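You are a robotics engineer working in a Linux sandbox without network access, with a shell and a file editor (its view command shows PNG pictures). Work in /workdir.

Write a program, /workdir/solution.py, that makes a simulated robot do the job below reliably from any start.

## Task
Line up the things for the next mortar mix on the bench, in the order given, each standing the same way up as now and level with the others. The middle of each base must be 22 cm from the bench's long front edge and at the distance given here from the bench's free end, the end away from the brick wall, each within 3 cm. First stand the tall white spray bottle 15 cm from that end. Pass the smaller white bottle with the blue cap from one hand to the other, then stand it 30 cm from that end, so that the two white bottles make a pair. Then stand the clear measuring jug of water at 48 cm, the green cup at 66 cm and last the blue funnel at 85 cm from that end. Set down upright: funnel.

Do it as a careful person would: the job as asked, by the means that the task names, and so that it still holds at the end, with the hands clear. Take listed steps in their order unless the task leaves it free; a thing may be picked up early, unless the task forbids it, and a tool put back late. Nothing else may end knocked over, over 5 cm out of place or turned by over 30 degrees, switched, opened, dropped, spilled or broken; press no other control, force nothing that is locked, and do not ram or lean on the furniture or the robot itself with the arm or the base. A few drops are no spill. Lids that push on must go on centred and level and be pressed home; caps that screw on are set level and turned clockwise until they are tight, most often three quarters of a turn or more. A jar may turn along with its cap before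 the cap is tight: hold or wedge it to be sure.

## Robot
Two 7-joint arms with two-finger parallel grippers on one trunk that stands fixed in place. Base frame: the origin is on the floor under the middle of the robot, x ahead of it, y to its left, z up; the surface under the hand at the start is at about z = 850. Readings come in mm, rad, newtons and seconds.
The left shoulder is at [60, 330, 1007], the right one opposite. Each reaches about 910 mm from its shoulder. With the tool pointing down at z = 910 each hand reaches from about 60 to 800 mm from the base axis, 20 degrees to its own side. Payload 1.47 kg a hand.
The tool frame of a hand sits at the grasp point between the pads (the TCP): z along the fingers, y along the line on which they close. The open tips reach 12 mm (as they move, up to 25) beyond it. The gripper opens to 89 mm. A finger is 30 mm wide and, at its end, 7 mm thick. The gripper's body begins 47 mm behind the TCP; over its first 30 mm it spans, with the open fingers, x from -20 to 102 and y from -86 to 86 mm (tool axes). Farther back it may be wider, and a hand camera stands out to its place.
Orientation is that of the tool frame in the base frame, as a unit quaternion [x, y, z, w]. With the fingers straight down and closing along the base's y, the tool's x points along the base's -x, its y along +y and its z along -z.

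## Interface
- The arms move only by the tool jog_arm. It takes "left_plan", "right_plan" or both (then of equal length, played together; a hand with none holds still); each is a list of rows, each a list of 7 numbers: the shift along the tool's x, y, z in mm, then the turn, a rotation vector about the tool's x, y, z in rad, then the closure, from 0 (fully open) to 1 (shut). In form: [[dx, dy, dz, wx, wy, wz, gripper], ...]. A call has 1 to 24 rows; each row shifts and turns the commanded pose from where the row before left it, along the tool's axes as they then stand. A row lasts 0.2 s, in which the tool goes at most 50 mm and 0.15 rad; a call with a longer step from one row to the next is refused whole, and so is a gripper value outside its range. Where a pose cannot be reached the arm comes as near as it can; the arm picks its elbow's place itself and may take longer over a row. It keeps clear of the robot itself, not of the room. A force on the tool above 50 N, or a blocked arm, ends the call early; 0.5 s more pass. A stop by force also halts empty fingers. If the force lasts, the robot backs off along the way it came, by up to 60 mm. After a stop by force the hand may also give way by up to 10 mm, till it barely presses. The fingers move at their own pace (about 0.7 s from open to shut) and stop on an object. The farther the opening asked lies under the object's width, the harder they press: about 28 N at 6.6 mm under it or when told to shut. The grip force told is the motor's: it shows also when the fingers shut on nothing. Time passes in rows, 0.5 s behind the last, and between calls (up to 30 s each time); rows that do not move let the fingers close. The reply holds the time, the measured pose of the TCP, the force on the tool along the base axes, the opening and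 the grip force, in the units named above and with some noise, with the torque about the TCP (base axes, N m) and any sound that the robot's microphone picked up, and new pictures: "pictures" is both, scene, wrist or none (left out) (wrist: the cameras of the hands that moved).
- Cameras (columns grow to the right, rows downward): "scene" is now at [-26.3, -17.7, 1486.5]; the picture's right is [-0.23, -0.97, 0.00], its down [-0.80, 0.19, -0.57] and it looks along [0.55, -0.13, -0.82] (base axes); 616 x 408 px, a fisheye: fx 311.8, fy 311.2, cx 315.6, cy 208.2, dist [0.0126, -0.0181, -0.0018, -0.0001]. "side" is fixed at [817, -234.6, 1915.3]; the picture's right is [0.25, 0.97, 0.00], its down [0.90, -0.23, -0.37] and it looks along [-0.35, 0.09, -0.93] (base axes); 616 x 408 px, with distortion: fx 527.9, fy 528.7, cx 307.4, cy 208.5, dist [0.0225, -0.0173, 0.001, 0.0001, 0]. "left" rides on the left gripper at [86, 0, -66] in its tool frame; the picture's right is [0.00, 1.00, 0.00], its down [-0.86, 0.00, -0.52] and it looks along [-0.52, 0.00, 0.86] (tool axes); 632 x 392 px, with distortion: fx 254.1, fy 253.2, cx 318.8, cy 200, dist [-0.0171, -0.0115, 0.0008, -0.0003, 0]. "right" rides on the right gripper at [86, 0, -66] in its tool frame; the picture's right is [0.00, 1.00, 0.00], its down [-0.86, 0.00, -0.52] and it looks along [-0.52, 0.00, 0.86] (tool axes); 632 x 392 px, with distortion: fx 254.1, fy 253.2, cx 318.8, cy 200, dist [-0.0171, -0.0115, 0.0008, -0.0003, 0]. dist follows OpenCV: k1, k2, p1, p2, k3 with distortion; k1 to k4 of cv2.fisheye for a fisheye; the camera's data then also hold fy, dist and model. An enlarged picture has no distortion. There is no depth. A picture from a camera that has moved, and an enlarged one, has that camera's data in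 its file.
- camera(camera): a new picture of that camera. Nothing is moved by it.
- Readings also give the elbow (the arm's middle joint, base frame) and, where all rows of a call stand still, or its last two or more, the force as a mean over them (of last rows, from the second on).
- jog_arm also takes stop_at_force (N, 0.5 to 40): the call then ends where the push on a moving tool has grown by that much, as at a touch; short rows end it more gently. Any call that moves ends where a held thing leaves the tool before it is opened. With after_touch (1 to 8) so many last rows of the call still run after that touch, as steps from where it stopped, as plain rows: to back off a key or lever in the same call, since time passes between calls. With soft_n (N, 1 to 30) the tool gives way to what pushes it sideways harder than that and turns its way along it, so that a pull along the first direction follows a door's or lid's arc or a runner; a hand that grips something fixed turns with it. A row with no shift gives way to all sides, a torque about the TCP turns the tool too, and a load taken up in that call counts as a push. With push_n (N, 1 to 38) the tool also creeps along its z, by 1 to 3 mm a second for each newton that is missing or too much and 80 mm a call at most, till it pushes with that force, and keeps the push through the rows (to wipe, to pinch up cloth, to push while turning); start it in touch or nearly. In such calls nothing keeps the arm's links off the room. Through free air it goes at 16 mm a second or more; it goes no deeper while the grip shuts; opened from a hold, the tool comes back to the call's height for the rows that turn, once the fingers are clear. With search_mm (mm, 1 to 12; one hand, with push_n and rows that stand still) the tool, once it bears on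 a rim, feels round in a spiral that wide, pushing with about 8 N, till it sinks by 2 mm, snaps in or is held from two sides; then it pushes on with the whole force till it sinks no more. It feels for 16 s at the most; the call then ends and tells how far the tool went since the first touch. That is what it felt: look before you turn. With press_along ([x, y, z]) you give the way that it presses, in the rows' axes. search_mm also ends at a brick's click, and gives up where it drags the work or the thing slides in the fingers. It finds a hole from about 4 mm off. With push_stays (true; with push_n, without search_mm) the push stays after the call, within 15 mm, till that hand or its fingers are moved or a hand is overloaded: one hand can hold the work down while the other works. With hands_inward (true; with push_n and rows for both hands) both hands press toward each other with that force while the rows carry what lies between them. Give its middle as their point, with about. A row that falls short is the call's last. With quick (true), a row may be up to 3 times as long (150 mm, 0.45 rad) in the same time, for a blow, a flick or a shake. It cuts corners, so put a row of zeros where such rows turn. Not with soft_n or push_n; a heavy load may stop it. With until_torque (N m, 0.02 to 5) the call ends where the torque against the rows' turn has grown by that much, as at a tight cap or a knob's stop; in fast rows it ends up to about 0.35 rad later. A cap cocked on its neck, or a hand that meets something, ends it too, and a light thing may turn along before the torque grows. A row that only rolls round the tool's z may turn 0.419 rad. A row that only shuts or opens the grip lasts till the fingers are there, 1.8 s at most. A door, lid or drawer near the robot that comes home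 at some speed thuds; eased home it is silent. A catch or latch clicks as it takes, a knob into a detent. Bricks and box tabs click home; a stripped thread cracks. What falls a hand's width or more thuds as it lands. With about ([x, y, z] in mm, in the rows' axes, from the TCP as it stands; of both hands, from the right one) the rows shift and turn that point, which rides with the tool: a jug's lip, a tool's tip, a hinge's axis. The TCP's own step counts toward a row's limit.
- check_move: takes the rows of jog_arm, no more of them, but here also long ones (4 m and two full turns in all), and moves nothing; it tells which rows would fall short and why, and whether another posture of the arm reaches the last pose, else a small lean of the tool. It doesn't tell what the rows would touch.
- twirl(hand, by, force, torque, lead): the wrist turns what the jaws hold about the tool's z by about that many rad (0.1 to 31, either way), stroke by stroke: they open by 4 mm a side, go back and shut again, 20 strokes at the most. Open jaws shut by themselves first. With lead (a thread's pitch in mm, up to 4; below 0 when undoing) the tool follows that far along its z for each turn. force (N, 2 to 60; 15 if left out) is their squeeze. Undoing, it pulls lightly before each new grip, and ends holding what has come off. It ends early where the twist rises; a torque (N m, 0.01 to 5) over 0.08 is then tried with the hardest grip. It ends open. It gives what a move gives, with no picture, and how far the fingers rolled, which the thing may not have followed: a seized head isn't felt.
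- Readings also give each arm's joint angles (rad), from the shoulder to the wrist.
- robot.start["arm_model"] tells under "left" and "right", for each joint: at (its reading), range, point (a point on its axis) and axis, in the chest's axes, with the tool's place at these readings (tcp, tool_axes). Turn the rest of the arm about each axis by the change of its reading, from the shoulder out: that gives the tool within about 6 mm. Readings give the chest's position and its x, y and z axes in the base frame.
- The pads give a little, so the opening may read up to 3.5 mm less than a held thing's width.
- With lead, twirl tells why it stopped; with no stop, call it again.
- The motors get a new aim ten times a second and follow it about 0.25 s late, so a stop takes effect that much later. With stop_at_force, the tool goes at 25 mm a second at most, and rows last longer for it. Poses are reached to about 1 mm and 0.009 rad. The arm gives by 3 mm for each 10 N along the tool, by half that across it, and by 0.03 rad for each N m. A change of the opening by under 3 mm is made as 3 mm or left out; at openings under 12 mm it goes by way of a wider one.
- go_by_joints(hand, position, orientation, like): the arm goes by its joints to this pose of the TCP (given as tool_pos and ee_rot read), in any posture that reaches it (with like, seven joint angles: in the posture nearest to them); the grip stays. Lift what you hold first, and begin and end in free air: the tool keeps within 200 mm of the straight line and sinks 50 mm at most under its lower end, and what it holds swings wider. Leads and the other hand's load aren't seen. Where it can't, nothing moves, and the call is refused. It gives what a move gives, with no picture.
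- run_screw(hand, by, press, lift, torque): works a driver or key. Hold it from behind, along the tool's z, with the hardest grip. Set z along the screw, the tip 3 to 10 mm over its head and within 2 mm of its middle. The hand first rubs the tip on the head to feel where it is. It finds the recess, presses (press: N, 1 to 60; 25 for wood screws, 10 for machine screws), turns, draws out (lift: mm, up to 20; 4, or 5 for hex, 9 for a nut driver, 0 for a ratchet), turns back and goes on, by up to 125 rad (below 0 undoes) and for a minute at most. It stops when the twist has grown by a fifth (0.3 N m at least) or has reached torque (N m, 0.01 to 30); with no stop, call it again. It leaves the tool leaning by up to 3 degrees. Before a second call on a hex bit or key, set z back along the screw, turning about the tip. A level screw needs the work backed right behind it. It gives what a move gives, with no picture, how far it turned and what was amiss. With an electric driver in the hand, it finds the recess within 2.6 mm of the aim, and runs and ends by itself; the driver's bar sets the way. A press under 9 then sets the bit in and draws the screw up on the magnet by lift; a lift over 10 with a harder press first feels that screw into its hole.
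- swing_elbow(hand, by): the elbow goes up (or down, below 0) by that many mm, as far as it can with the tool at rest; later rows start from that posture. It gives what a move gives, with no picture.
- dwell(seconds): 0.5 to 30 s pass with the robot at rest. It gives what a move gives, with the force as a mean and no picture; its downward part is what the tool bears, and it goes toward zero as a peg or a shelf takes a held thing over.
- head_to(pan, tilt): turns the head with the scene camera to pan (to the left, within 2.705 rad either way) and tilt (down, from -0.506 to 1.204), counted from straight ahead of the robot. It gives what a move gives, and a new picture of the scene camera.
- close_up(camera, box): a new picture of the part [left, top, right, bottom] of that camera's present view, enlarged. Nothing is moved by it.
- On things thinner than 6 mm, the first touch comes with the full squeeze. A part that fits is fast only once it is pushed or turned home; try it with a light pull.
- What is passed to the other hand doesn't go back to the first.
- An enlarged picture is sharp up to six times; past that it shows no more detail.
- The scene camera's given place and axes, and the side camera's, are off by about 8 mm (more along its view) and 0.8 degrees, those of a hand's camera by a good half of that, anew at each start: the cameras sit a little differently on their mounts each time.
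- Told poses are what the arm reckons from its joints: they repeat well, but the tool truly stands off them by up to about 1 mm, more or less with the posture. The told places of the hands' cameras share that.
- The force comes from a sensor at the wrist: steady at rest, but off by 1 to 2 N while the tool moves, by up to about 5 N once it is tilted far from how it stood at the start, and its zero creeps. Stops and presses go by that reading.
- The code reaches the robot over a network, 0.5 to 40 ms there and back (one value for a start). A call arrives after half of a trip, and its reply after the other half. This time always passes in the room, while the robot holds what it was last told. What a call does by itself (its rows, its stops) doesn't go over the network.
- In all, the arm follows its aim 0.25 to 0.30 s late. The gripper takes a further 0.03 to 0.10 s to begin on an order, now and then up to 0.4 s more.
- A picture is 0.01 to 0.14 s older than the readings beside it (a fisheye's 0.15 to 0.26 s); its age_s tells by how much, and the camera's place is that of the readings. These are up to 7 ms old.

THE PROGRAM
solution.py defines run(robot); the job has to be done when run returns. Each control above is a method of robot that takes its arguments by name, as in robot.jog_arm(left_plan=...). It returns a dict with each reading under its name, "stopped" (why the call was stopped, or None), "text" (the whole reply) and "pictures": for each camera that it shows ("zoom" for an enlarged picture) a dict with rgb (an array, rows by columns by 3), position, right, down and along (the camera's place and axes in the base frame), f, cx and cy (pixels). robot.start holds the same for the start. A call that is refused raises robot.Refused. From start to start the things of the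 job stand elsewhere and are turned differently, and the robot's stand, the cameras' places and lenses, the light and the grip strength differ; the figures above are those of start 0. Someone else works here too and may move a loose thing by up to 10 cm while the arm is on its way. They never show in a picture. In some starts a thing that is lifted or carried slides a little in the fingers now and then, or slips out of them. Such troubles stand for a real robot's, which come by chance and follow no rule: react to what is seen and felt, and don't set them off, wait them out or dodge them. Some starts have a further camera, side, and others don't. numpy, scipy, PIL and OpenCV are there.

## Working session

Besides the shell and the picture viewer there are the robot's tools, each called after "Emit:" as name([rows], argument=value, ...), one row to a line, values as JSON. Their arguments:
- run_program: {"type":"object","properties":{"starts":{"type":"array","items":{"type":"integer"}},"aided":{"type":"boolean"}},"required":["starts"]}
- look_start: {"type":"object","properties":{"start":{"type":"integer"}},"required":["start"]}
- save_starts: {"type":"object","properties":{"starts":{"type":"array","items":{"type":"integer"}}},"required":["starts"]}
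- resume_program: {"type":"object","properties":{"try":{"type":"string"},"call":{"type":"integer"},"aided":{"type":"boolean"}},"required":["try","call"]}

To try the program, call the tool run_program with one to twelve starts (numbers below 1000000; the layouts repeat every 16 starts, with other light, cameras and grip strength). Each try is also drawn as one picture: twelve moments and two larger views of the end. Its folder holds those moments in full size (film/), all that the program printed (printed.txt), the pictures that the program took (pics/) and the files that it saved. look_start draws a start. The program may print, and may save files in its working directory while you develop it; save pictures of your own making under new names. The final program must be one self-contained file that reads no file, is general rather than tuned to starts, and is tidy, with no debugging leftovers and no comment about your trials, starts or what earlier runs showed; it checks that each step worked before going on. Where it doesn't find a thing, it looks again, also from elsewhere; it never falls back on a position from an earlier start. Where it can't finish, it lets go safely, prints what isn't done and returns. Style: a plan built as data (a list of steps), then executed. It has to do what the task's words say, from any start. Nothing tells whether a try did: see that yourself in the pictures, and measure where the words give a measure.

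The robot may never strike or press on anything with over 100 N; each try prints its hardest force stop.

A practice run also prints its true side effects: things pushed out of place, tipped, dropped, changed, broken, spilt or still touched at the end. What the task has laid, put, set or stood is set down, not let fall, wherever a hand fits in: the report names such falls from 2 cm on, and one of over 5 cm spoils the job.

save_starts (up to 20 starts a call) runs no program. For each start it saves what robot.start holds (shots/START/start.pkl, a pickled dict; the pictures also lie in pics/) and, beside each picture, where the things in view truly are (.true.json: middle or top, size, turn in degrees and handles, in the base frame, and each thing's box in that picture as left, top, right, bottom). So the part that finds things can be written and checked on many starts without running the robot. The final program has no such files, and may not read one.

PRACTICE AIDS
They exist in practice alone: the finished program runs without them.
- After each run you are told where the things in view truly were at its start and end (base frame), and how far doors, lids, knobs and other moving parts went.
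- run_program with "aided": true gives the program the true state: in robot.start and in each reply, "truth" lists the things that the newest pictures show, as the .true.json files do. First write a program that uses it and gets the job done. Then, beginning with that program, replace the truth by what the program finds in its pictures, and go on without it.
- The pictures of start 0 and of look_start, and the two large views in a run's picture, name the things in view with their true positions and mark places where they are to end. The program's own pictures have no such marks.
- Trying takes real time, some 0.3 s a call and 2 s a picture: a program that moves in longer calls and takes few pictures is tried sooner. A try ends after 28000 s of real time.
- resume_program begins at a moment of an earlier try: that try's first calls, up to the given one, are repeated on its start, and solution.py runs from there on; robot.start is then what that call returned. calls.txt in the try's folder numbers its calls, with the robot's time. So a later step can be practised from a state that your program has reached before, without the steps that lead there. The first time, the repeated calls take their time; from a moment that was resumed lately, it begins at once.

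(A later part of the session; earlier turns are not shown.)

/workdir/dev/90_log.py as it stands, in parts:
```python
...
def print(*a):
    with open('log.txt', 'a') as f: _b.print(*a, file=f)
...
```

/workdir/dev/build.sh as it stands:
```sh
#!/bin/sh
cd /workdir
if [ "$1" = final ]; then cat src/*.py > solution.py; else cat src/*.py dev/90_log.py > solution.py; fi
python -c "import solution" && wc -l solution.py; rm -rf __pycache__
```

Emit:
run_program(starts=[1000,1001,1002,1003,1004,1005,1006,1007])

```text
start 1000: the program ran to its end; ended at 277 s after 218 calls; force stops 0; side effects: none; picture: runs/023_start1000/film.png
truly, at the start (base frame, mm): spray bottle middle [491.0, 4.0, 985.0], turned -90.0 degrees; front of the bench top [440.0, -450.0, 850.0], turned -90.0 degrees; plasticiser bottle middle [359.0, -461.0, 932.0], turned 88.0 degrees; measuring jug middle [655.0, -196.0, 922.0], turned -90.0 degrees; mixing cup middle [513.0, -565.0, 893.0], turned 33.0 degrees; funnel middle [390.0, -152.0, 912.0], turned -90.0 degrees; bottle cap middle [359.0, -461.0, 1010.0], turned 88.0 degrees; spray bottle trigger middle [491.0, 41.0, 1075.0], turned to -0.0 degrees (shut 0.0, open 20.0)
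truly, at the end (base frame, mm): spray bottle middle [529.0, 304.0, 985.0], turned -90.0 degrees; front of the bench top [440.0, -450.0, 850.0], turned -90.0 degrees; plasticiser bottle middle [527.0, 150.0, 932.0], turned 88.0 degrees; measuring jug middle [523.0, -46.0, 922.0], turned -94.0 degrees; mixing cup middle [528.0, -212.0, 893.0], turned 28.0 degrees; funnel middle [529.0, -408.0, 912.0], turned -88.0 degrees; spray bottle trigger middle [529.0, 340.0, 1075.0], turned to -0.0 degrees (shut 0.0, open 20.0); bottle cap middle [527.0, 150.0, 1010.0], turned 88.0 degrees
truly, parts that move: spray bottle trigger turns from 0 (shut) to 20 (open) degrees: -0 at the start, -0 to -0 on the way, -0 at the end; bench scale tare button slides from 0 (shut) to 2 (open) mm: -0 at the start, -0 to -0 on the way, -0 at the end; power isolator turns from -90 (shut) to 0 (open) degrees: 0 at the start, 0 to 0 on the way, 0 at the end; belt direction switch turns from -40 (shut) to 40 (open) degrees: 40 at the start, 40 to 40 on the way, 40 at the end; belt speed dial turns from -60 (shut) to 60 (open) degrees: 0 at the start, 0 to 0 on the way, 0 at the end; start button slides from 0 (shut) to 5 (open) mm: -0 at the start, -0 to -0 on the way, -0 at the end; stop button slides from 0 (shut) to 5 (open) mm: -0 at the start, -0 to -0 on the way, -0 at the end; mortar pump slides from 0 (shut) to 35 (open) mm: -0 at the start, -0 to -0 on the way, -0 at the end
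spray bottle: the spray bottle slipped in the left hand
Done: stand the spray bottle
Done: pass the small bottle
Done: stand the jug
Done: stand the cup
Done: stand the funnel

start 1001: the program ran to its end; ended at 248 s after 187 calls; force stops 0; side effects: none; picture: runs/023_start1001/film.png
truly, at the start (base frame, mm): spray bottle middle [597.0, 134.0, 985.0], turned -90.0 degrees; front of the bench top [490.0, -350.0, 850.0], turned -90.0 degrees; plasticiser bottle middle [509.0, -262.0, 932.0], turned 54.0 degrees; measuring jug middle [639.0, -183.0, 922.0], turned -90.0 degrees; mixing cup middle [569.0, -453.0, 893.0], turned -18.0 degrees; funnel middle [408.0, 5.0, 912.0], turned 94.0 degrees; bottle cap middle [509.0, -262.0, 1010.0], turned 54.0 degrees; spray bottle trigger middle [597.0, 171.0, 1075.0], turned to -0.0 degrees (shut 0.0, open 20.0)
truly, at the end (base frame, mm): spray bottle middle [577.0, 402.0, 985.0], turned -90.0 degrees; front of the bench top [490.0, -350.0, 850.0], turned -90.0 degrees; plasticiser bottle middle [577.0, 251.0, 932.0], turned 54.0 degrees; measuring jug middle [576.0, 55.0, 922.0], turned -90.0 degrees; mixing cup middle [578.0, -110.0, 893.0], turned -19.0 degrees; funnel middle [580.0, -290.0, 912.0], turned 95.0 degrees; spray bottle trigger middle [577.0, 439.0, 1075.0], turned to -0.0 degrees (shut 0.0, open 20.0); bottle cap middle [577.0, 251.0, 1010.0], turned 54.0 degrees
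truly, parts that move: spray bottle trigger turns from 0 (shut) to 20 (open) degrees: -0 at the start, -0 to -0 on the way, -0 at the end; bench scale tare button slides from 0 (shut) to 2 (open) mm: -0 at the start, -0 to -0 on the way, -0 at the end; belt direction switch turns from -40 (shut) to 40 (open) degrees: 40 at the start, 40 to 40 on the way, 40 at the end; belt speed dial turns from -60 (shut) to 60 (open) degrees: 0 at the start, 0 to 0 on the way, 0 at the end; power isolator turns from -90 (shut) to 0 (open) degrees: 0 at the start, 0 to 0 on the way, 0 at the end; agitator switch turns from -40 (shut) to 40 (open) degrees: -40 at the start, -40 to -40 on the way, -40 at the end; emergency stop slides from 0 (shut) to 8 (open) mm: 0 at the start, 0 to 0 on the way, 0 at the end; count reset button slides from 0 (shut) to 5 (open) mm: -0 at the start, -0 to -0 on the way, -0 at the end
Done: stand the spray bottle
Done: pass the small bottle
Done: stand the jug
Done: stand the cup
Done: stand the funnel

start 1002: the program ran to its end; ended at 262 s after 210 calls; force stops 0; side effects: none; picture: runs/023_start1002/film.png
truly, at the start (base frame, mm): spray bottle middle [626.0, 196.0, 985.0], turned -90.0 degrees; front of the bench top [540.0, -350.0, 850.0], turned -90.0 degrees; plasticiser bottle middle [632.0, -235.0, 932.0], turned 105.0 degrees; measuring jug middle [779.0, -110.0, 922.0], turned -90.0 degrees; mixing cup middle [562.0, -398.0, 893.0], turned -51.0 degrees; funnel middle [480.0, -51.0, 912.0], turned 94.0 degrees; bottle cap middle [632.0, -235.0, 1010.0], turned 105.0 degrees
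truly, at the end (base frame, mm): spray bottle middle [628.0, 401.0, 985.0], turned -90.0 degrees; front of the bench top [540.0, -350.0, 850.0], turned -90.0 degrees; plasticiser bottle middle [631.0, 250.0, 932.0], turned 105.0 degrees; measuring jug middle [630.0, 60.0, 922.0], turned -88.0 degrees; mixing cup middle [629.0, -111.0, 893.0], turned -53.0 degrees; funnel middle [632.0, -288.0, 912.0], turned 93.0 degrees; spray bottle trigger middle [628.0, 438.0, 1075.0], turned to -0.0 degrees (shut 0.0, open 20.0); bottle cap middle [631.0, 250.0, 1010.0], turned 105.0 degrees
truly, parts that move: spray bottle trigger turns from 0 (shut) to 20 (open) degrees: -0 at the start, -0 to -0 on the way, -0 at the end; bench scale tare button slides from 0 (shut) to 2 (open) mm: -0 at the start, -0 to -0 on the way, -0 at the end; belt direction switch turns from -40 (shut) to 40 (open) degrees: 40 at the start, 40 to 40 on the way, 40 at the end; belt speed dial turns from -60 (shut) to 60 (open) degrees: 0 at the start, 0 to 0 on the way, 0 at the end; power isolator turns from -90 (shut) to 0 (open) degrees: 0 at the start, 0 to 0 on the way, 0 at the end; agitator switch turns from -40 (shut) to 40 (open) degrees: -40 at the start, -40 to -40 on the way, -40 at the end; stop button slides from 0 (shut) to 5 (open) mm: -0 at the start, -0 to -0 on the way, -0 at the end; count reset button slides from 0 (shut) to 5 (open) mm: -0 at the start, -0 to -0 on the way, -0 at the end
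Done: stand the spray bottle
Done: pass the small bottle
Done: stand the jug
Done: stand the cup
Done: stand the funnel

start 1003: the program ran to its end; ended at 242 s after 186 calls; force stops 1, the hardest at 50 N; side effects: none; picture: runs/023_start1003/film.png
truly, at the start (base frame, mm): spray bottle middle [413.0, 193.0, 985.0], turned -90.0 degrees; front of the bench top [490.0, -400.0, 850.0], turned -90.0 degrees; plasticiser bottle middle [437.0, -246.0, 932.0], turned -39.0 degrees; measuring jug middle [696.0, -166.0, 922.0], turned -90.0 degrees; mixing cup middle [469.0, -422.0, 893.0], turned 9.0 degrees; funnel middle [424.0, -69.0, 912.0], turned -29.0 degrees; spray bottle trigger middle [413.0, 230.0, 1075.0], turned to -0.0 degrees (shut 0.0, open 20.0); bottle cap middle [437.0, -246.0, 1010.0], turned -39.0 degrees
truly, at the end (base frame, mm): spray bottle middle [580.0, 350.0, 985.0], turned -90.0 degrees; front of the bench top [490.0, -400.0, 850.0], turned -90.0 degrees; plasticiser bottle middle [581.0, 200.0, 932.0], turned -39.0 degrees; measuring jug middle [579.0, 6.0, 922.0], turned -91.0 degrees; mixing cup middle [579.0, -160.0, 893.0], turned 7.0 degrees; funnel middle [591.0, -352.0, 912.0], turned -29.0 degrees; spray bottle trigger middle [580.0, 386.0, 1075.0], turned to -0.0 degrees (shut 0.0, open 20.0); bottle cap middle [581.0, 200.0, 1010.0], turned -39.0 degrees
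truly, parts that move: spray bottle trigger turns from 0 (shut) to 20 (open) degrees: -0 at the start, -0 to -0 on the way, -0 at the end; bench scale tare button slides from 0 (shut) to 2 (open) mm: -0 at the start, -0 to -0 on the way, -0 at the end; power isolator turns from -90 (shut) to 0 (open) degrees: 0 at the start, 0 to 0 on the way, 0 at the end; belt direction switch turns from -40 (shut) to 40 (open) degrees: 40 at the start, 40 to 40 on the way, 40 at the end; start button slides from 0 (shut) to 5 (open) mm: -0 at the start, -0 to -0 on the way, -0 at the end; stop button slides from 0 (shut) to 5 (open) mm: -0 at the start, -0 to -0 on the way, -0 at the end; belt speed dial turns from -60 (shut) to 60 (open) degrees: 0 at the start, 0 to 0 on the way, 0 at the end; count reset button slides from 0 (shut) to 5 (open) mm: -0 at the start, -0 to -0 on the way, -0 at the end
Done: stand the spray bottle
Done: pass the small bottle
Done: stand the jug
Done: stand the cup
Done: stand the funnel

start 1004: the program ran to its end; ended at 249 s after 195 calls; force stops 0; side effects: none; picture: runs/023_start1004/film.png
truly, at the start (base frame, mm): spray bottle middle [476.0, 72.0, 985.0], turned -90.0 degrees; front of the bench top [490.0, -450.0, 850.0], turned -90.0 degrees; plasticiser bottle middle [434.0, -462.0, 932.0], turned 95.0 degrees; measuring jug middle [697.0, -227.0, 922.0], turned -90.0 degrees; mixing cup middle [585.0, -576.0, 893.0], turned 72.0 degrees; funnel middle [440.0, -165.0, 912.0], turned -90.0 degrees; spray bottle trigger middle [476.0, 109.0, 1075.0], turned to -0.0 degrees (shut 0.0, open 20.0); bottle cap middle [434.0, -462.0, 1010.0], turned 95.0 degrees; bench scale tare button middle [766.0, 50.0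, 914.0], slid to -0.0 (shut 0.0, open 2.0)
truly, at the end (base frame, mm): spray bottle middle [578.0, 304.0, 985.0], turned -90.0 degrees; front of the bench top [490.0, -450.0, 850.0], turned -90.0 degrees; plasticiser bottle middle [574.0, 151.0, 932.0], turned 95.0 degrees; measuring jug middle [575.0, -44.0, 922.0], turned -89.0 degrees; mixing cup middle [581.0, -210.0, 893.0], turned 72.0 degrees; funnel middle [581.0, -410.0, 912.0], turned -90.0 degrees; spray bottle trigger middle [578.0, 341.0, 1075.0], turned to -0.0 degrees (shut 0.0, open 20.0); bottle cap middle [574.0, 151.0, 1010.0], turned 95.0 degrees
truly, parts that move: spray bottle trigger turns from 0 (shut) to 20 (open) degrees: -0 at the start, -0 to -0 on the way, -0 at the end; bench scale tare button slides from 0 (shut) to 2 (open) mm: -0 at the start, -0 to -0 on the way, -0 at the end; belt direction switch turns from -40 (shut) to 40 (open) degrees: 40 at the start, 40 to 40 on the way, 40 at the end; power isolator turns from -90 (shut) to 0 (open) degrees: 0 at the start, 0 to 0 on the way, 0 at the end; belt speed dial turns from -60 (shut) to 60 (open) degrees: 0 at the start, 0 to 0 on the way, 0 at the end; start button slides from 0 (shut) to 5 (open) mm: -0 at the start, -0 to -0 on the way, -0 at the end; stop button slides from 0 (shut) to 5 (open) mm: -0 at the start, -0 to -0 on the way, -0 at the end; count reset button slides from 0 (shut) to 5 (open) mm: -0 at the start, -0 to -0 on the way, -0 at the end
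Done: stand the spray bottle
Done: pass the small bottle
Done: stand the jug
Done: stand the cup
Done: stand the funnel

start 1005: the program ran to its end; ended at 248 s after 194 calls; force stops 0; side effects: none; picture: runs/023_start1005/film.png
truly, at the start (base frame, mm): spray bottle middle [457.0, 61.0, 985.0], turned -90.0 degrees; front of the bench top [490.0, -450.0, 850.0], turned -90.0 degrees; plasticiser bottle middle [552.0, -404.0, 932.0], turned 83.0 degrees; measuring jug middle [669.0, -274.0, 922.0], turned -90.0 degrees; mixing cup middle [512.0, -610.0, 893.0], turned 126.0 degrees; funnel middle [440.0, -171.0, 912.0], turned -90.0 degrees; spray bottle trigger middle [457.0, 98.0, 1075.0], turned to -0.0 degrees (shut 0.0, open 20.0); bottle cap middle [552.0, -404.0, 1010.0], turned 83.0 degrees
truly, at the end (base frame, mm): spray bottle middle [578.0, 303.0, 985.0], turned -90.0 degrees; front of the bench top [490.0, -450.0, 850.0], turned -90.0 degrees; plasticiser bottle middle [581.0, 152.0, 932.0], turned 83.0 degrees; measuring jug middle [576.0, -41.0, 922.0], turned -90.0 degrees; mixing cup middle [583.0, -208.0, 893.0], turned 124.0 degrees; funnel middle [582.0, -407.0, 912.0], turned -90.0 degrees; spray bottle trigger middle [578.0, 340.0, 1075.0], turned to -0.0 degrees (shut 0.0, open 20.0); bottle cap middle [581.0, 152.0, 1010.0], turned 83.0 degrees
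truly, parts that move: spray bottle trigger turns from 0 (shut) to 20 (open) degrees: -0 at the start, -0 to -0 on the way, -0 at the end; bench scale tare button slides from 0 (shut) to 2 (open) mm: -0 at the start, -0 to -0 on the way, -0 at the end; belt speed dial turns from -60 (shut) to 60 (open) degrees: 0 at the start, 0 to 0 on the way, 0 at the end; belt direction switch turns from -40 (shut) to 40 (open) degrees: 40 at the start, 40 to 40 on the way, 40 at the end; agitator switch turns from -40 (shut) to 40 (open) degrees: -40 at the start, -40 to -40 on the way, -40 at the end; power isolator turns from -90 (shut) to 0 (open) degrees: 0 at the start, 0 to 0 on the way, 0 at the end; emergency stop slides from 0 (shut) to 8 (open) mm: 0 at the start, 0 to 0 on the way, 0 at the end; count reset button slides from 0 (shut) to 5 (open) mm: -0 at the start, -0 to -0 on the way, -0 at the end
Done: stand the spray bottle
Done: pass the small bottle
Done: stand the jug
Done: stand the cup
Done: stand the funnel

start 1006: the program ran to its end; ended at 243 s after 190 calls; force stops 0; side effects: none; picture: runs/023_start1006/film.png
truly, at the start (base frame, mm): spray bottle middle [434.0, 153.0, 985.0], turned -90.0 degrees; front of the bench top [540.0, -400.0, 850.0], turned -90.0 degrees; plasticiser bottle middle [582.0, -246.0, 932.0], turned 95.0 degrees; measuring jug middle [840.0, -149.0, 922.0], turned -90.0 degrees; mixing cup middle [583.0, -443.0, 893.0], turned -51.0 degrees; funnel middle [490.0, -125.0, 912.0], turned -90.0 degrees; spray bottle trigger middle [434.0, 190.0, 1075.0], turned to -0.0 degrees (shut 0.0, open 20.0); bottle cap middle [582.0, -246.0, 1010.0], turned 95.0 degrees
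truly, at the end (base frame, mm): spray bottle middle [629.0, 349.0, 985.0], turned -90.0 degrees; front of the bench top [540.0, -400.0, 850.0], turned -90.0 degrees; plasticiser bottle middle [628.0, 198.0, 932.0], turned 96.0 degrees; measuring jug middle [625.0, 3.0, 922.0], turned -94.0 degrees; mixing cup middle [630.0, -164.0, 893.0], turned -54.0 degrees; funnel middle [629.0, -361.0, 912.0], turned -90.0 degrees; spray bottle trigger middle [629.0, 386.0, 1075.0], turned to -0.0 degrees (shut 0.0, open 20.0); bottle cap middle [628.0, 198.0, 1010.0], turned 96.0 degrees
truly, parts that move: spray bottle trigger turns from 0 (shut) to 20 (open) degrees: -0 at the start, -0 to -0 on the way, -0 at the end; bench scale tare button slides from 0 (shut) to 2 (open) mm: -0 at the start, -0 to -0 on the way, -0 at the end; belt direction switch turns from -40 (shut) to 40 (open) degrees: 40 at the start, 40 to 40 on the way, 40 at the end; power isolator turns from -90 (shut) to 0 (open) degrees: 0 at the start, 0 to 0 on the way, 0 at the end; belt speed dial turns from -60 (shut) to 60 (open) degrees: 0 at the start, 0 to 0 on the way, 0 at the end; stop button slides from 0 (shut) to 5 (open) mm: -0 at the start, -0 to -0 on the way, -0 at the end; start button slides from 0 (shut) to 5 (open) mm: -0 at the start, -0 to -0 on the way, -0 at the end; mortar pump slides from 0 (shut) to 35 (open) mm: -0 at the start, -0 to -0 on the way, -0 at the end
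Done: stand the spray bottle
Done: pass the small bottle
Done: stand the jug
Done: stand the cup
Done: stand the funnel

start 1007: the program ran to its end; ended at 241 s after 188 calls; force stops 0; side effects: none; picture: runs/023_start1007/film.png
truly, at the start (base frame, mm): spray bottle middle [496.0, 270.0, 985.0], turned -90.0 degrees; front of the bench top [490.0, -400.0, 850.0], turned -90.0 degrees; plasticiser bottle middle [426.0, -487.0, 932.0], turned 125.0 degrees; measuring jug middle [654.0, -221.0, 922.0], turned -90.0 degrees; mixing cup middle [442.0, -366.0, 893.0], turned 97.0 degrees; funnel middle [415.0, -172.0, 912.0], turned 89.0 degrees; spray bottle trigger middle [496.0, 307.0, 1075.0], turned to -0.0 degrees (shut 0.0, open 20.0); bottle cap middle [426.0, -487.0, 1010.0], turned 125.0 degrees
truly, at the end (base frame, mm): spray bottle middle [581.0, 352.0, 985.0], turned -90.0 degrees; front of the bench top [490.0, -400.0, 850.0], turned -90.0 degrees; plasticiser bottle middle [578.0, 203.0, 932.0], turned 126.0 degrees; measuring jug middle [578.0, 9.0, 922.0], turned -92.0 degrees; mixing cup middle [581.0, -159.0, 893.0], turned 94.0 degrees; funnel middle [583.0, -336.0, 912.0], turned 89.0 degrees; spray bottle trigger middle [581.0, 389.0, 1075.0], turned to -0.0 degrees (shut 0.0, open 20.0); bottle cap middle [578.0, 203.0, 1010.0], turned 126.0 degrees
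truly, parts that move: spray bottle trigger turns from 0 (shut) to 20 (open) degrees: -0 at the start, -0 to -0 on the way, -0 at the end; bench scale tare button slides from 0 (shut) to 2 (open) mm: -0 at the start, -0 to -0 on the way, -0 at the end; agitator switch turns from -40 (shut) to 40 (open) degrees: -40 at the start, -40 to -40 on the way, -40 at the end; belt speed dial turns from -60 (shut) to 60 (open) degrees: 0 at the start, 0 to 0 on the way, 0 at the end; emergency stop slides from 0 (shut) to 8 (open) mm: 0 at the start, 0 to 0 on the way, 0 at the end; belt direction switch turns from -40 (shut) to 40 (open) degrees: 40 at the start, 40 to 40 on the way, 40 at the end; count reset button slides from 0 (shut) to 5 (open) mm: -0 at the start, -0 to -0 on the way, -0 at the end; power isolator turns from -90 (shut) to 0 (open) degrees: 0 at the start, 0 to 0 on the way, 0 at the end
Done: stand the spray bottle
Done: pass the small bottle
Done: stand the jug
Done: stand the cup
Done: stand the funnel
```

```bash
cd /workdir && cp solution.py dev/final_v1.py; paste <(sed -n 135,175p runs/023_start1003/calls.txt) <(sed -n 135,175p runs/022_start91/calls.txt); ls runs/023_start1003 runs/023_start1003/film
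```

```text
135 187.8 s camera	135 180.6 s jog_arm
136 188.5 s jog_arm	136 180.6 s camera
137 191.9 s jog_arm	137 181.4 s jog_arm
138 191.9 s camera	138 184.8 s jog_arm
139 192.0 s close_up	139 184.8 s camera
140 193.2 s jog_arm	140 184.8 s close_up
141 195.3 s jog_arm	141 186.2 s jog_arm
142 195.4 s camera	142 187.5 s jog_arm
143 195.5 s close_up	143 187.6 s camera
144 195.8 s check_move	144 187.7 s close_up
145 197.0 s jog_arm	145 188.0 s check_move
146 198.1 s jog_arm	146 189.3 s jog_arm
147 199.3 s jog_arm	147 190.4 s jog_arm
148 200.4 s jog_arm	148 191.6 s jog_arm
149 201.6 s jog_arm	149 192.8 s jog_arm
150 202.8 s jog_arm	150 194.2 s jog_arm
151 206.3 s jog_arm	151 195.4 s jog_arm
152 209.7 s jog_arm	152 198.8 s jog_arm
153 209.7 s check_move	153 202.2 s jog_arm
154 210.8 s jog_arm	154 202.2 s check_move
155 210.9 s camera	155 203.3 s jog_arm
156 210.9 s camera	156 203.4 s camera
157 211.1 s close_up	157 203.4 s camera
158 211.5 s check_move	158 203.6 s close_up
159 212.4 s jog_arm	159 204.0 s check_move
160 212.6 s check_move	160 205.0 s jog_arm
161 215.3 s jog_arm	161 205.1 s check_move
162 215.4 s camera	162 207.7 s jog_arm
163 216.2 s jog_arm	163 207.7 s camera
164 219.5 s jog_arm	164 208.5 s jog_arm
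165 219.6 s camera	165 211.9 s jog_arm
166 220.8 s jog_arm	166 211.9 s camera
167 222.1 s jog_arm	167 213.3 s jog_arm
168 222.2 s camera	168 214.7 s jog_arm
169 222.3 s close_up	169 214.7 s camera
170 222.6 s check_move	170 214.8 s close_up
171 223.7 s jog_arm	171 215.1 s check_move
172 224.9 s jog_arm	172 216.3 s jog_arm
173 226.1 s jog_arm	173 217.5 s jog_arm
174 227.4 s jog_arm	174 218.6 s jog_arm
175 228.5 s jog_arm	175 219.8 s jog_arm
runs/023_start1003:
calls.txt
film
film.png
pics
printed.txt
solution.py

runs/023_start1003/film:
00_0s.png
01_16s.png
02_63s.png
03_75s.png
04_93s.png
05_105s.png
06_136s.png
07_150s.png
08_178s.png
09_195s.png
10_222s.png
11_242s.png
```

View /workdir/runs/023_start1003/film.png

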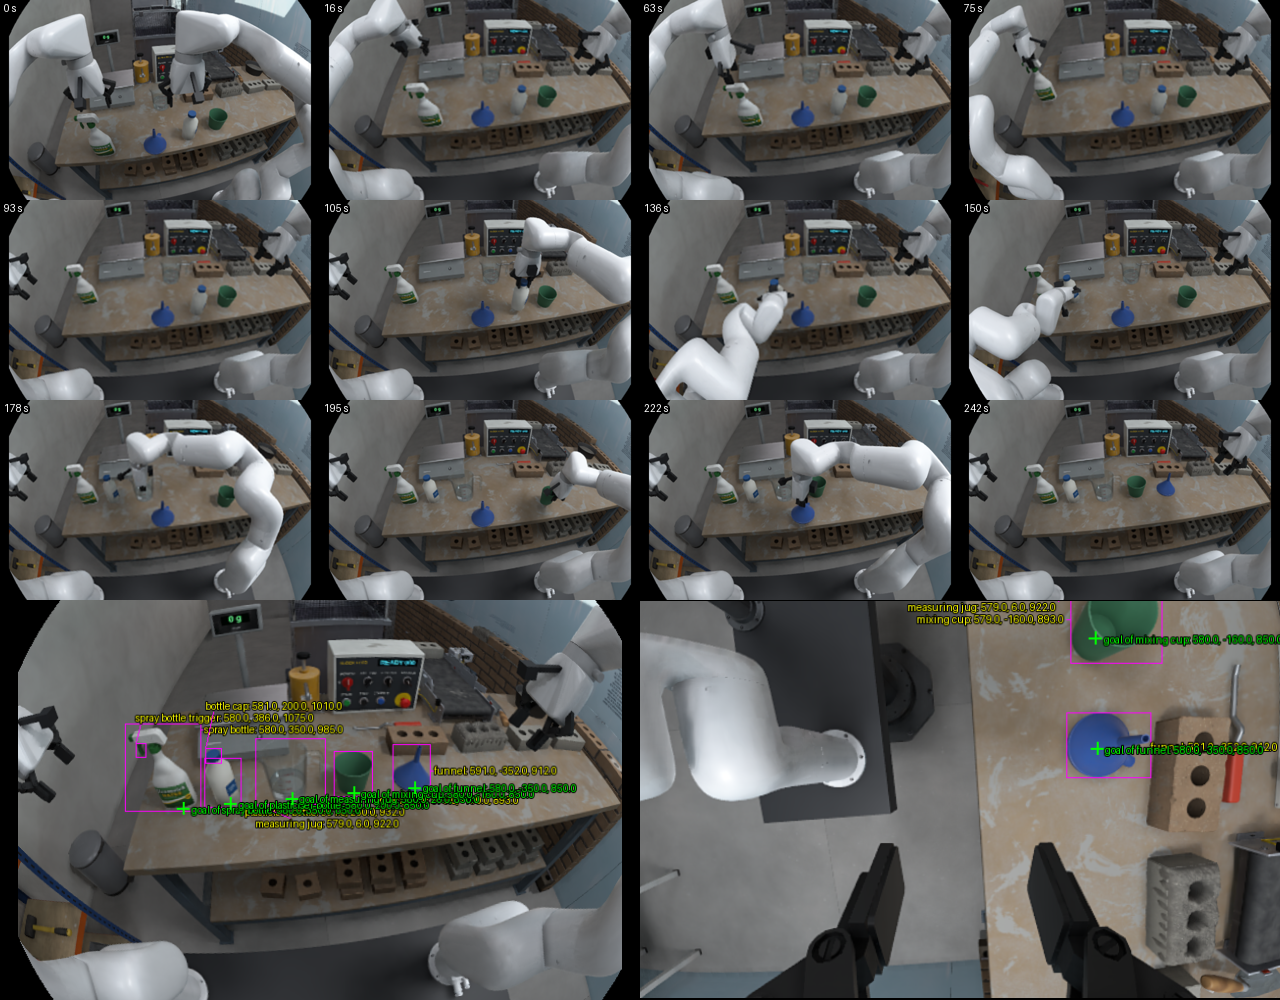

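```bash
cd /workdir && cat > solution.py <<'EOF'
def run(robot):
    s = robot.start
    print(s["stopped"], s["right_tool_pos"], s["right_wrist_force"], s["right_finger_gap"], s["right_gripper_force"])
    print([(t["name"], t.get("foot_top_z"), t.get("tilt")) for t in s.get("truth", []) if t["name"] == "mixing cup"])
EOF
```

```text
(no output)
```

Emit:
resume_program(try="023_start1003", call=140, aided=true)

```text
start 1003: the program ran to its end; ended at 193 s after 0 calls; force stops 0; side effects: mixing cup is still touched; picture: runs/024_start1003/film.png
truly, at the start (base frame, mm): spray bottle middle [413.0, 193.0, 985.0], turned -90.0 degrees; front of the bench top [490.0, -400.0, 850.0], turned -90.0 degrees; plasticiser bottle middle [437.0, -246.0, 932.0], turned -39.0 degrees; measuring jug middle [696.0, -166.0, 922.0], turned -90.0 degrees; mixing cup middle [469.0, -422.0, 893.0], turned 9.0 degrees; funnel middle [424.0, -69.0, 912.0], turned -29.0 degrees; spray bottle trigger middle [413.0, 230.0, 1075.0], turned to -0.0 degrees (shut 0.0, open 20.0); bottle cap middle [437.0, -246.0, 1010.0], turned -39.0 degrees
truly, at the end (base frame, mm): spray bottle middle [580.0, 350.0, 985.0], turned -90.0 degrees; front of the bench top [490.0, -400.0, 850.0], turned -90.0 degrees; plasticiser bottle middle [581.0, 200.0, 932.0], turned -39.0 degrees; measuring jug middle [579.0, 6.0, 922.0], turned -91.0 degrees; mixing cup middle [468.0, -424.0, 894.0], turned 7.0 degrees; funnel middle [424.0, -69.0, 912.0], turned -29.0 degrees; spray bottle trigger middle [580.0, 386.0, 1075.0], turned to -0.0 degrees (shut 0.0, open 20.0); face brick middle [730.0, -410.0, 878.0], turned -94.0 degrees; mortared block middle [730.0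, -665.0, 887.0], turned -88.0 degrees; bottle cap middle [581.0, 200.0, 1010.0], turned -39.0 degrees; jointing iron middle [840.0, -343.0, 864.0], turned 88.0 degrees
truly, parts that move: spray bottle trigger turns from 0 (shut) to 20 (open) degrees: -0 at the start, -0 to -0 on the way, -0 at the end; bench scale tare button slides from 0 (shut) to 2 (open) mm: -0 at the start, -0 to -0 on the way, -0 at the end; power isolator turns from -90 (shut) to 0 (open) degrees: 0 at the start, 0 to 0 on the way, 0 at the end; belt direction switch turns from -40 (shut) to 40 (open) degrees: 40 at the start, 40 to 40 on the way, 40 at the end; start button slides from 0 (shut) to 5 (open) mm: -0 at the start, -0 to -0 on the way, -0 at the end; stop button slides from 0 (shut) to 5 (open) mm: -0 at the start, -0 to -0 on the way, -0 at the end; belt speed dial turns from -60 (shut) to 60 (open) degrees: 0 at the start, 0 to 0 on the way, 0 at the end; count reset button slides from 0 (shut) to 5 (open) mm: -0 at the start, -0 to -0 on the way, -0 at the end
None [424.1, -436.7, 917.7] [-1.1, 0.2, 2.4] 5.1 22.3
[('mixing cup', [851.0, 937.0], 0)]
```

Emit:
resume_program(try="023_start1003", call=141, aided=true)

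```text
start 1003: the program ran to its end; ended at 195 s after 0 calls; force stops 0; side effects: mixing cup is still touched; picture: runs/025_start1003/film.png
truly, at the start (base frame, mm): spray bottle middle [413.0, 193.0, 985.0], turned -90.0 degrees; front of the bench top [490.0, -400.0, 850.0], turned -90.0 degrees; plasticiser bottle middle [437.0, -246.0, 932.0], turned -39.0 degrees; measuring jug middle [696.0, -166.0, 922.0], turned -90.0 degrees; mixing cup middle [469.0, -422.0, 893.0], turned 9.0 degrees; funnel middle [424.0, -69.0, 912.0], turned -29.0 degrees; spray bottle trigger middle [413.0, 230.0, 1075.0], turned to -0.0 degrees (shut 0.0, open 20.0); bottle cap middle [437.0, -246.0, 1010.0], turned -39.0 degrees
truly, at the end (base frame, mm): spray bottle middle [580.0, 350.0, 985.0], turned -90.0 degrees; front of the bench top [490.0, -400.0, 850.0], turned -90.0 degrees; plasticiser bottle middle [581.0, 200.0, 932.0], turned -39.0 degrees; measuring jug middle [579.0, 6.0, 922.0], turned -91.0 degrees; mixing cup middle [467.0, -423.0, 921.0], turned 8.0 degrees; funnel middle [424.0, -69.0, 912.0], turned -29.0 degrees; spray bottle trigger middle [580.0, 386.0, 1075.0], turned to -0.0 degrees (shut 0.0, open 20.0); face brick middle [730.0, -410.0, 878.0], turned -94.0 degrees; mortared block middle [730.0, -665.0, 887.0], turned -88.0 degrees; bottle cap middle [581.0, 200.0, 1010.0], turned -39.0 degrees; jointing iron middle [840.0, -343.0, 864.0], turned 88.0 degrees
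truly, parts that move: spray bottle trigger turns from 0 (shut) to 20 (open) degrees: -0 at the start, -0 to -0 on the way, -0 at the end
None [423.3, -436.3, 945.5] [0.2, 0.6, -1.1] 4.5 21.3
[('mixing cup', [877.0, 965.0], 1)]
```

Emit:
resume_program(try="023_start1003", call=151, aided=true)

```text
start 1003: the program ran to its end; ended at 206 s after 0 calls; force stops 1, the hardest at 50 N; side effects: mixing cup is still touched; picture: runs/026_start1003/film.png
truly, at the start (base frame, mm): spray bottle middle [413.0, 193.0, 985.0], turned -90.0 degrees; front of the bench top [490.0, -400.0, 850.0], turned -90.0 degrees; plasticiser bottle middle [437.0, -246.0, 932.0], turned -39.0 degrees; measuring jug middle [696.0, -166.0, 922.0], turned -90.0 degrees; mixing cup middle [469.0, -422.0, 893.0], turned 9.0 degrees; funnel middle [424.0, -69.0, 912.0], turned -29.0 degrees; spray bottle trigger middle [413.0, 230.0, 1075.0], turned to -0.0 degrees (shut 0.0, open 20.0); bottle cap middle [437.0, -246.0, 1010.0], turned -39.0 degrees
truly, at the end (base frame, mm): spray bottle middle [580.0, 350.0, 985.0], turned -90.0 degrees; front of the bench top [490.0, -400.0, 850.0], turned -90.0 degrees; plasticiser bottle middle [581.0, 200.0, 932.0], turned -39.0 degrees; measuring jug middle [579.0, 6.0, 922.0], turned -91.0 degrees; mixing cup middle [581.0, -160.0, 896.0], turned 8.0 degrees; funnel middle [424.0, -69.0, 912.0], turned -29.0 degrees; spray bottle trigger middle [580.0, 386.0, 1075.0], turned to -0.0 degrees (shut 0.0, open 20.0); face brick middle [730.0, -410.0, 878.0], turned -94.0 degrees; bench scale tare button middle [766.0, 100.0, 914.0], slid to -0.0 (shut 0.0, open 2.0); jointing iron middle [840.0, -343.0,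 864.0], turned 88.0 degrees; bottle cap middle [581.0, 200.0, 1010.0], turned -39.0 degrees; start button middle [943.0, -210.0, 905.0], slid to -0.0 (shut 0.0, open 5.0); power isolator middle [938.0, -210.0, 990.0], turned to 0.0 degrees (shut -90.0, open 0.0); stop button middle [943.0, -275.0, 905.0], slid to -0.0 (shut 0.0, open 5.0); count reset button middle [943.0, -340.0, 905.0], slid to -0.0 (shut 0.0, open 5.0); belt speed dial middle [937.0, -360.0, 990.0], turned to 0.0 degrees (shut -60.0, open 60.0)
truly, parts that move: spray bottle trigger turns from 0 (shut) to 20 (open) degrees: -0 at the start, -0 to -0 on the way, -0 at the end; belt direction switch turns from -40 (shut) to 40 (open) degrees: 40 at the start, 40 to 40 on the way, 40 at the end; power isolator turns from -90 (shut) to 0 (open) degrees: 0 at the start, 0 to 0 on the way, 0 at the end; bench scale tare button slides from 0 (shut) to 2 (open) mm: -0 at the start, -0 to -0 on the way, -0 at the end; belt speed dial turns from -60 (shut) to 60 (open) degrees: 0 at the start, 0 to 0 on the way, 0 at the end; start button slides from 0 (shut) to 5 (open) mm: -0 at the start, -0 to -0 on the way, -0 at the end; stop button slides from 0 (shut) to 5 (open) mm: -0 at the start, -0 to -0 on the way, -0 at the end; count reset button slides from 0 (shut) to 5 (open) mm: -0 at the start, -0 to -0 on the way, -0 at the end
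stopped in row 15 (right hand): the force on the tool passed its limit at 50 N (the readings are from after the stop); the commanded pose is now the measured one [537.6, -172.6, 920.7] [1.2, 1.2, -0.5] 4.5 21.4
[('mixing cup', [852.0, 940.0], 1)]
```

```bash
cd /workdir && paste <(awk '{printf "%s %s %.1f\n",$1,$4,$2-p; p=$2}' runs/023_start1003/calls.txt | grep jog | sed -n '1,200p') <(awk '{printf "%s %s %.1f\n",$1,$4,$2-p; p=$2}' runs/022_start91/calls.txt | grep jog) | awk '{printf "%s:%s|%s:%s  ", $1,$3,$4,$6} NR%8==0{print ""}'
```

```text
2:0.7|2:1.2  4:1.0|4:1.0  7:3.6|7:3.6  10:5.4|10:5.4  13:3.1|13:3.1  16:3.5|16:3.6  19:5.4|19:5.4  22:3.2|22:3.1  
28:1.0|28:0.9  30:2.7|30:2.0  32:1.8|32:0.9  33:3.4|33:3.3  35:1.3|35:1.3  36:1.3|36:1.4  40:1.1|40:1.1  41:1.2|41:1.2  
42:1.2|42:1.1  43:2.0|43:1.2  44:0.9|44:0.8  45:4.0|45:4.1  46:4.9|46:3.0  48:1.1|48:1.2  53:1.9|53:1.9  56:0.9|56:1.0  
58:3.3|58:3.4  60:0.8|60:0.9  61:3.4|61:3.3  63:1.7|63:1.3  64:1.6|64:1.6  68:1.2|68:1.1  69:1.2|69:1.2  70:1.3|70:1.2  
71:1.2|71:1.2  72:1.1|72:1.3  73:1.2|73:1.1  74:1.1|74:1.2  75:0.8|75:1.0  76:1.2|76:0.9  78:5.0|78:5.2  81:1.2|81:1.2  
82:3.4|82:3.3  84:1.8|85:1.9  85:3.2|86:2.6  87:1.2|88:1.2  89:3.3|90:3.4  93:1.2|94:2.0  94:1.3|95:1.2  95:1.1|96:1.2  
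96:1.0|97:1.1  97:5.0|98:5.3  98:1.8|99:2.6  100:1.2|101:1.2  106:4.5|107:4.5  108:0.9|109:1.2  110:3.0|111:3.0  112:0.9|113:0.9  
113:3.4|114:3.3  115:1.3|116:1.2  116:1.3|117:1.5  119:1.3|120:1.3  120:1.3|121:1.2  121:1.4|122:1.2  122:1.1|123:1.1  123:1.2|124:1.2  
124:1.0|125:1.0  125:3.9|126:4.2  126:3.7|127:2.3  128:1.1|129:1.1  134:4.0|135:3.5  136:0.7|137:0.8  137:3.4|138:3.4  140:1.2|141:1.4  
141:2.1|142:1.3  145:1.2|146:1.3  146:1.1|147:1.1  147:1.2|148:1.2  148:1.1|149:1.2  149:1.2|150:1.4  150:1.2|151:1.2  151:3.5|152:3.4  
152:3.4|153:3.4  154:1.1|155:1.1  159:0.9|160:1.0  161:2.7|162:2.6  163:0.8|164:0.8  164:3.3|165:3.4  166:1.2|167:1.4  167:1.3|168:1.4  
171:1.1|172:1.2  172:1.2|173:1.2  173:1.2|174:1.1  174:1.3|175:1.2  175:1.1|176:1.2  176:1.2|177:1.1  177:1.2|178:1.3  178:4.0|179:0.8  
179:2.5|180:4.3  181:1.3|181:2.3  184:2.6|183:1.1  186:2.4|:  
```

```bash
cd /workdir && cat > solution.py <<'EOF'
import numpy as np
from scipy.spatial.transform import Rotation
UP = np.array([0, 0, 1.0])
def run(robot):
    r = robot.start
    rng = np.random.default_rng(1)
    P0 = np.array(r["right_tool_pos"]); R0 = Rotation.from_quat(r["right_ee_rot"]).as_matrix()
    far = np.array([580, -160, 0]) - P0 * (1, 1, 0); far /= np.linalg.norm(far)
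    axis = np.cross(UP, far)
    hard = 0
    def to(p, R, n=1, g=1.0, **k):
        nonlocal r, hard
        Rn = Rotation.from_quat(r["right_ee_rot"]).as_matrix()
        d = Rn.T @ (p - np.array(r["right_tool_pos"])); w = Rotation.from_matrix(Rn.T @ R).as_rotvec()
        r = robot.jog_arm(right_plan=[[*(d / n), *(w / n), g]] * n, **k)
        hard += "limit" in (r["stopped"] or "")
    def grip(gs):
        nonlocal r, hard
        r = robot.jog_arm(right_plan=[[0, 0, 0, 0, 0, 0, g] for g in gs])
        hard += "limit" in (r["stopped"] or "")
    def cup():
        return [(t["foot_top_z"], t.get("tilt"), np.round(t["centre"])[:2].tolist()) for t in r.get("truth", []) if t["name"] == "mixing cup"]
    at = lambda z: np.array([P0[0], P0[1], z])
    for name, tip, z, slow in [("flat touch", 0, 911, 1), ("tip .04", .04, 911, 1), ("tip .09", .09, 911, 1), ("4 above slow", 0, 920.5, 1), ("4 above fast", 0, 920.5, 0)]:
        counts = np.zeros(4, int)
        for i in range(25):
            R = Rotation.from_rotvec(axis * tip + rng.normal(0, 0.004, 3)).as_matrix() @ R0
            hard = 0
            to(at(928), R, 2)
            to(at(z), R, int((928 - z) / 2) + 1, stop_at_force=3); counts[0] += hard; hard = 0
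            grip(np.linspace(0.9, 0.5, 8) if slow else [0.5]); counts[1] += hard; hard = 0
            to(at(916), R0, 1, 0.5)
            grip([1.0]); counts[2] += hard; hard = 0
            to(at(930), R0, 2); counts[3] += hard
        print(name, counts, cup(), r["right_finger_gap"])
EOF
```

```text
(no output)
```

Emit:
resume_program(try="023_start1003", call=150, aided=true)

```text
start 1003: the program ran to its end; ended at 1185 s after 750 calls; force stops 2, the hardest at 50 N; side effects: mixing cup is still touched; picture: runs/027_start1003/film.png
truly, at the start (base frame, mm): spray bottle middle [413.0, 193.0, 985.0], turned -90.0 degrees; front of the bench top [490.0, -400.0, 850.0], turned -90.0 degrees; plasticiser bottle middle [437.0, -246.0, 932.0], turned -39.0 degrees; measuring jug middle [696.0, -166.0, 922.0], turned -90.0 degrees; mixing cup middle [469.0, -422.0, 893.0], turned 9.0 degrees; funnel middle [424.0, -69.0, 912.0], turned -29.0 degrees; spray bottle trigger middle [413.0, 230.0, 1075.0], turned to -0.0 degrees (shut 0.0, open 20.0); bottle cap middle [437.0, -246.0, 1010.0], turned -39.0 degrees
truly, at the end (base frame, mm): spray bottle middle [580.0, 350.0, 985.0], turned -90.0 degrees; front of the bench top [490.0, -400.0, 850.0], turned -90.0 degrees; plasticiser bottle middle [581.0, 200.0, 932.0], turned -39.0 degrees; measuring jug middle [579.0, 6.0, 922.0], turned -91.0 degrees; mixing cup middle [579.0, -161.0, 907.0], turned 3.0 degrees; funnel middle [424.0, -69.0, 912.0], turned -29.0 degrees; spray bottle trigger middle [580.0, 386.0, 1075.0], turned to -0.0 degrees (shut 0.0, open 20.0); face brick middle [730.0, -410.0, 878.0], turned -94.0 degrees; bench scale tare button middle [766.0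, 100.0, 914.0], slid to -0.0 (shut 0.0, open 2.0); jointing iron middle [840.0, -343.0, 864.0], turned 88.0 degrees; bottle cap middle [581.0, 200.0, 1010.0], turned -39.0 degrees; power isolator middle [938.0, -210.0, 990.0], turned to 0.0 degrees (shut -90.0, open 0.0); start button middle [943.0, -210.0, 905.0], slid to -0.0 (shut 0.0, open 5.0); stop button middle [943.0, -275.0, 905.0], slid to -0.0 (shut 0.0, open 5.0); belt direction switch middle [937.0, -285.0, 990.0], turned to 40.0 degrees (shut -40.0, open 40.0); count reset button middle [943.0, -340.0, 905.0], slid to -0.0 (shut 0.0, open 5.0)
truly, parts that move: spray bottle trigger turns from 0 (shut) to 20 (open) degrees: -0 at the start, -0 to -0 on the way, -0 at the end; belt direction switch turns from -40 (shut) to 40 (open) degrees: 40 at the start, 40 to 40 on the way, 40 at the end; power isolator turns from -90 (shut) to 0 (open) degrees: 0 at the start, 0 to 0 on the way, 0 at the end; bench scale tare button slides from 0 (shut) to 2 (open) mm: -0 at the start, -0 to -0 on the way, -0 at the end; belt speed dial turns from -60 (shut) to 60 (open) degrees: 0 at the start, 0 to 0 on the way, 0 at the end; start button slides from 0 (shut) to 5 (open) mm: -0 at the start, -0 to -0 on the way, -0 at the end; stop button slides from 0 (shut) to 5 (open) mm: -0 at the start, -0 to -0 on the way, -0 at the end; count reset button slides from 0 (shut) to 5 (open) mm: -0 at the start, -0 to -0 on the way, -0 at the end
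flat touch [2 0 0 0] [([861.0, 949.0], 1, [578.0, -161.0])] 4.0
tip .04 [0 0 0 0] [([861.0, 949.0], 1, [579.0, -160.0])] 4.5
tip .09 [0 0 0 0] [([861.0, 949.0], 1, [579.0, -161.0])] 4.5
4 above slow [0 0 0 0] [([862.0, 950.0], 1, [579.0, -161.0])] 4.0
4 above fast [0 0 0 0] [([863.0, 951.0], 1, [579.0, -161.0])] 4.0
```

```bash
cd /workdir && ls src dev && grep -n "tip" src/20_shapes.py && dev/build.sh final && diff solution.py dev/final_v1.py && wc -l solution.py
```

```text
dev:
40_truth.py
60_job_v1.py
90_log.py
90_time_old.py
aided_v1.py
base.py
build.sh
e1.py
ed.py
final_v1.py
lay.py
lib.py
m_left.png
m_right.png
m_scene0.png
m_scene1.png
m_side0.png
m_side1.png
mont.py
o.png
o2.png
rect.py
src_v1
sum.sh
t_b2.py
t_bench.py
t_cal.py
t_crop.py
t_find.py
t_fit.py
t_glob.py
t_mem.py
t_over.py
t_q.py
t_r.py
t_st.py
t_track.py
t_yaw.py
x_rel.py

src:
10_head.py
20_shapes.py
30_arms.py
40_views.py
42_outlines.py
44_eyes.py
50_routes.py
60_job.py
41:    tip = 25 - 13 * (opening / 89) ** 2
43:                 for x, out, z, r in [(-9, 4, tip - 6, 6), (9, 4, tip - 6, 6), (-8, 6, tip - 20, 8),
44:                                      (8, 6, tip - 20, 8), (0, 12, tip - 40, 15), (0, 18, tip - 58, 16)])
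98:    tip: float = 0.0     # away from the hand while it is set down, so that a thin flat base lands on its edge
115:        rim_grips(66, 47.5, 0.134, 4.5, ALL_ROUND, (0, 20)), tip=0.07),
1360 solution.py
1360 solution.py
```

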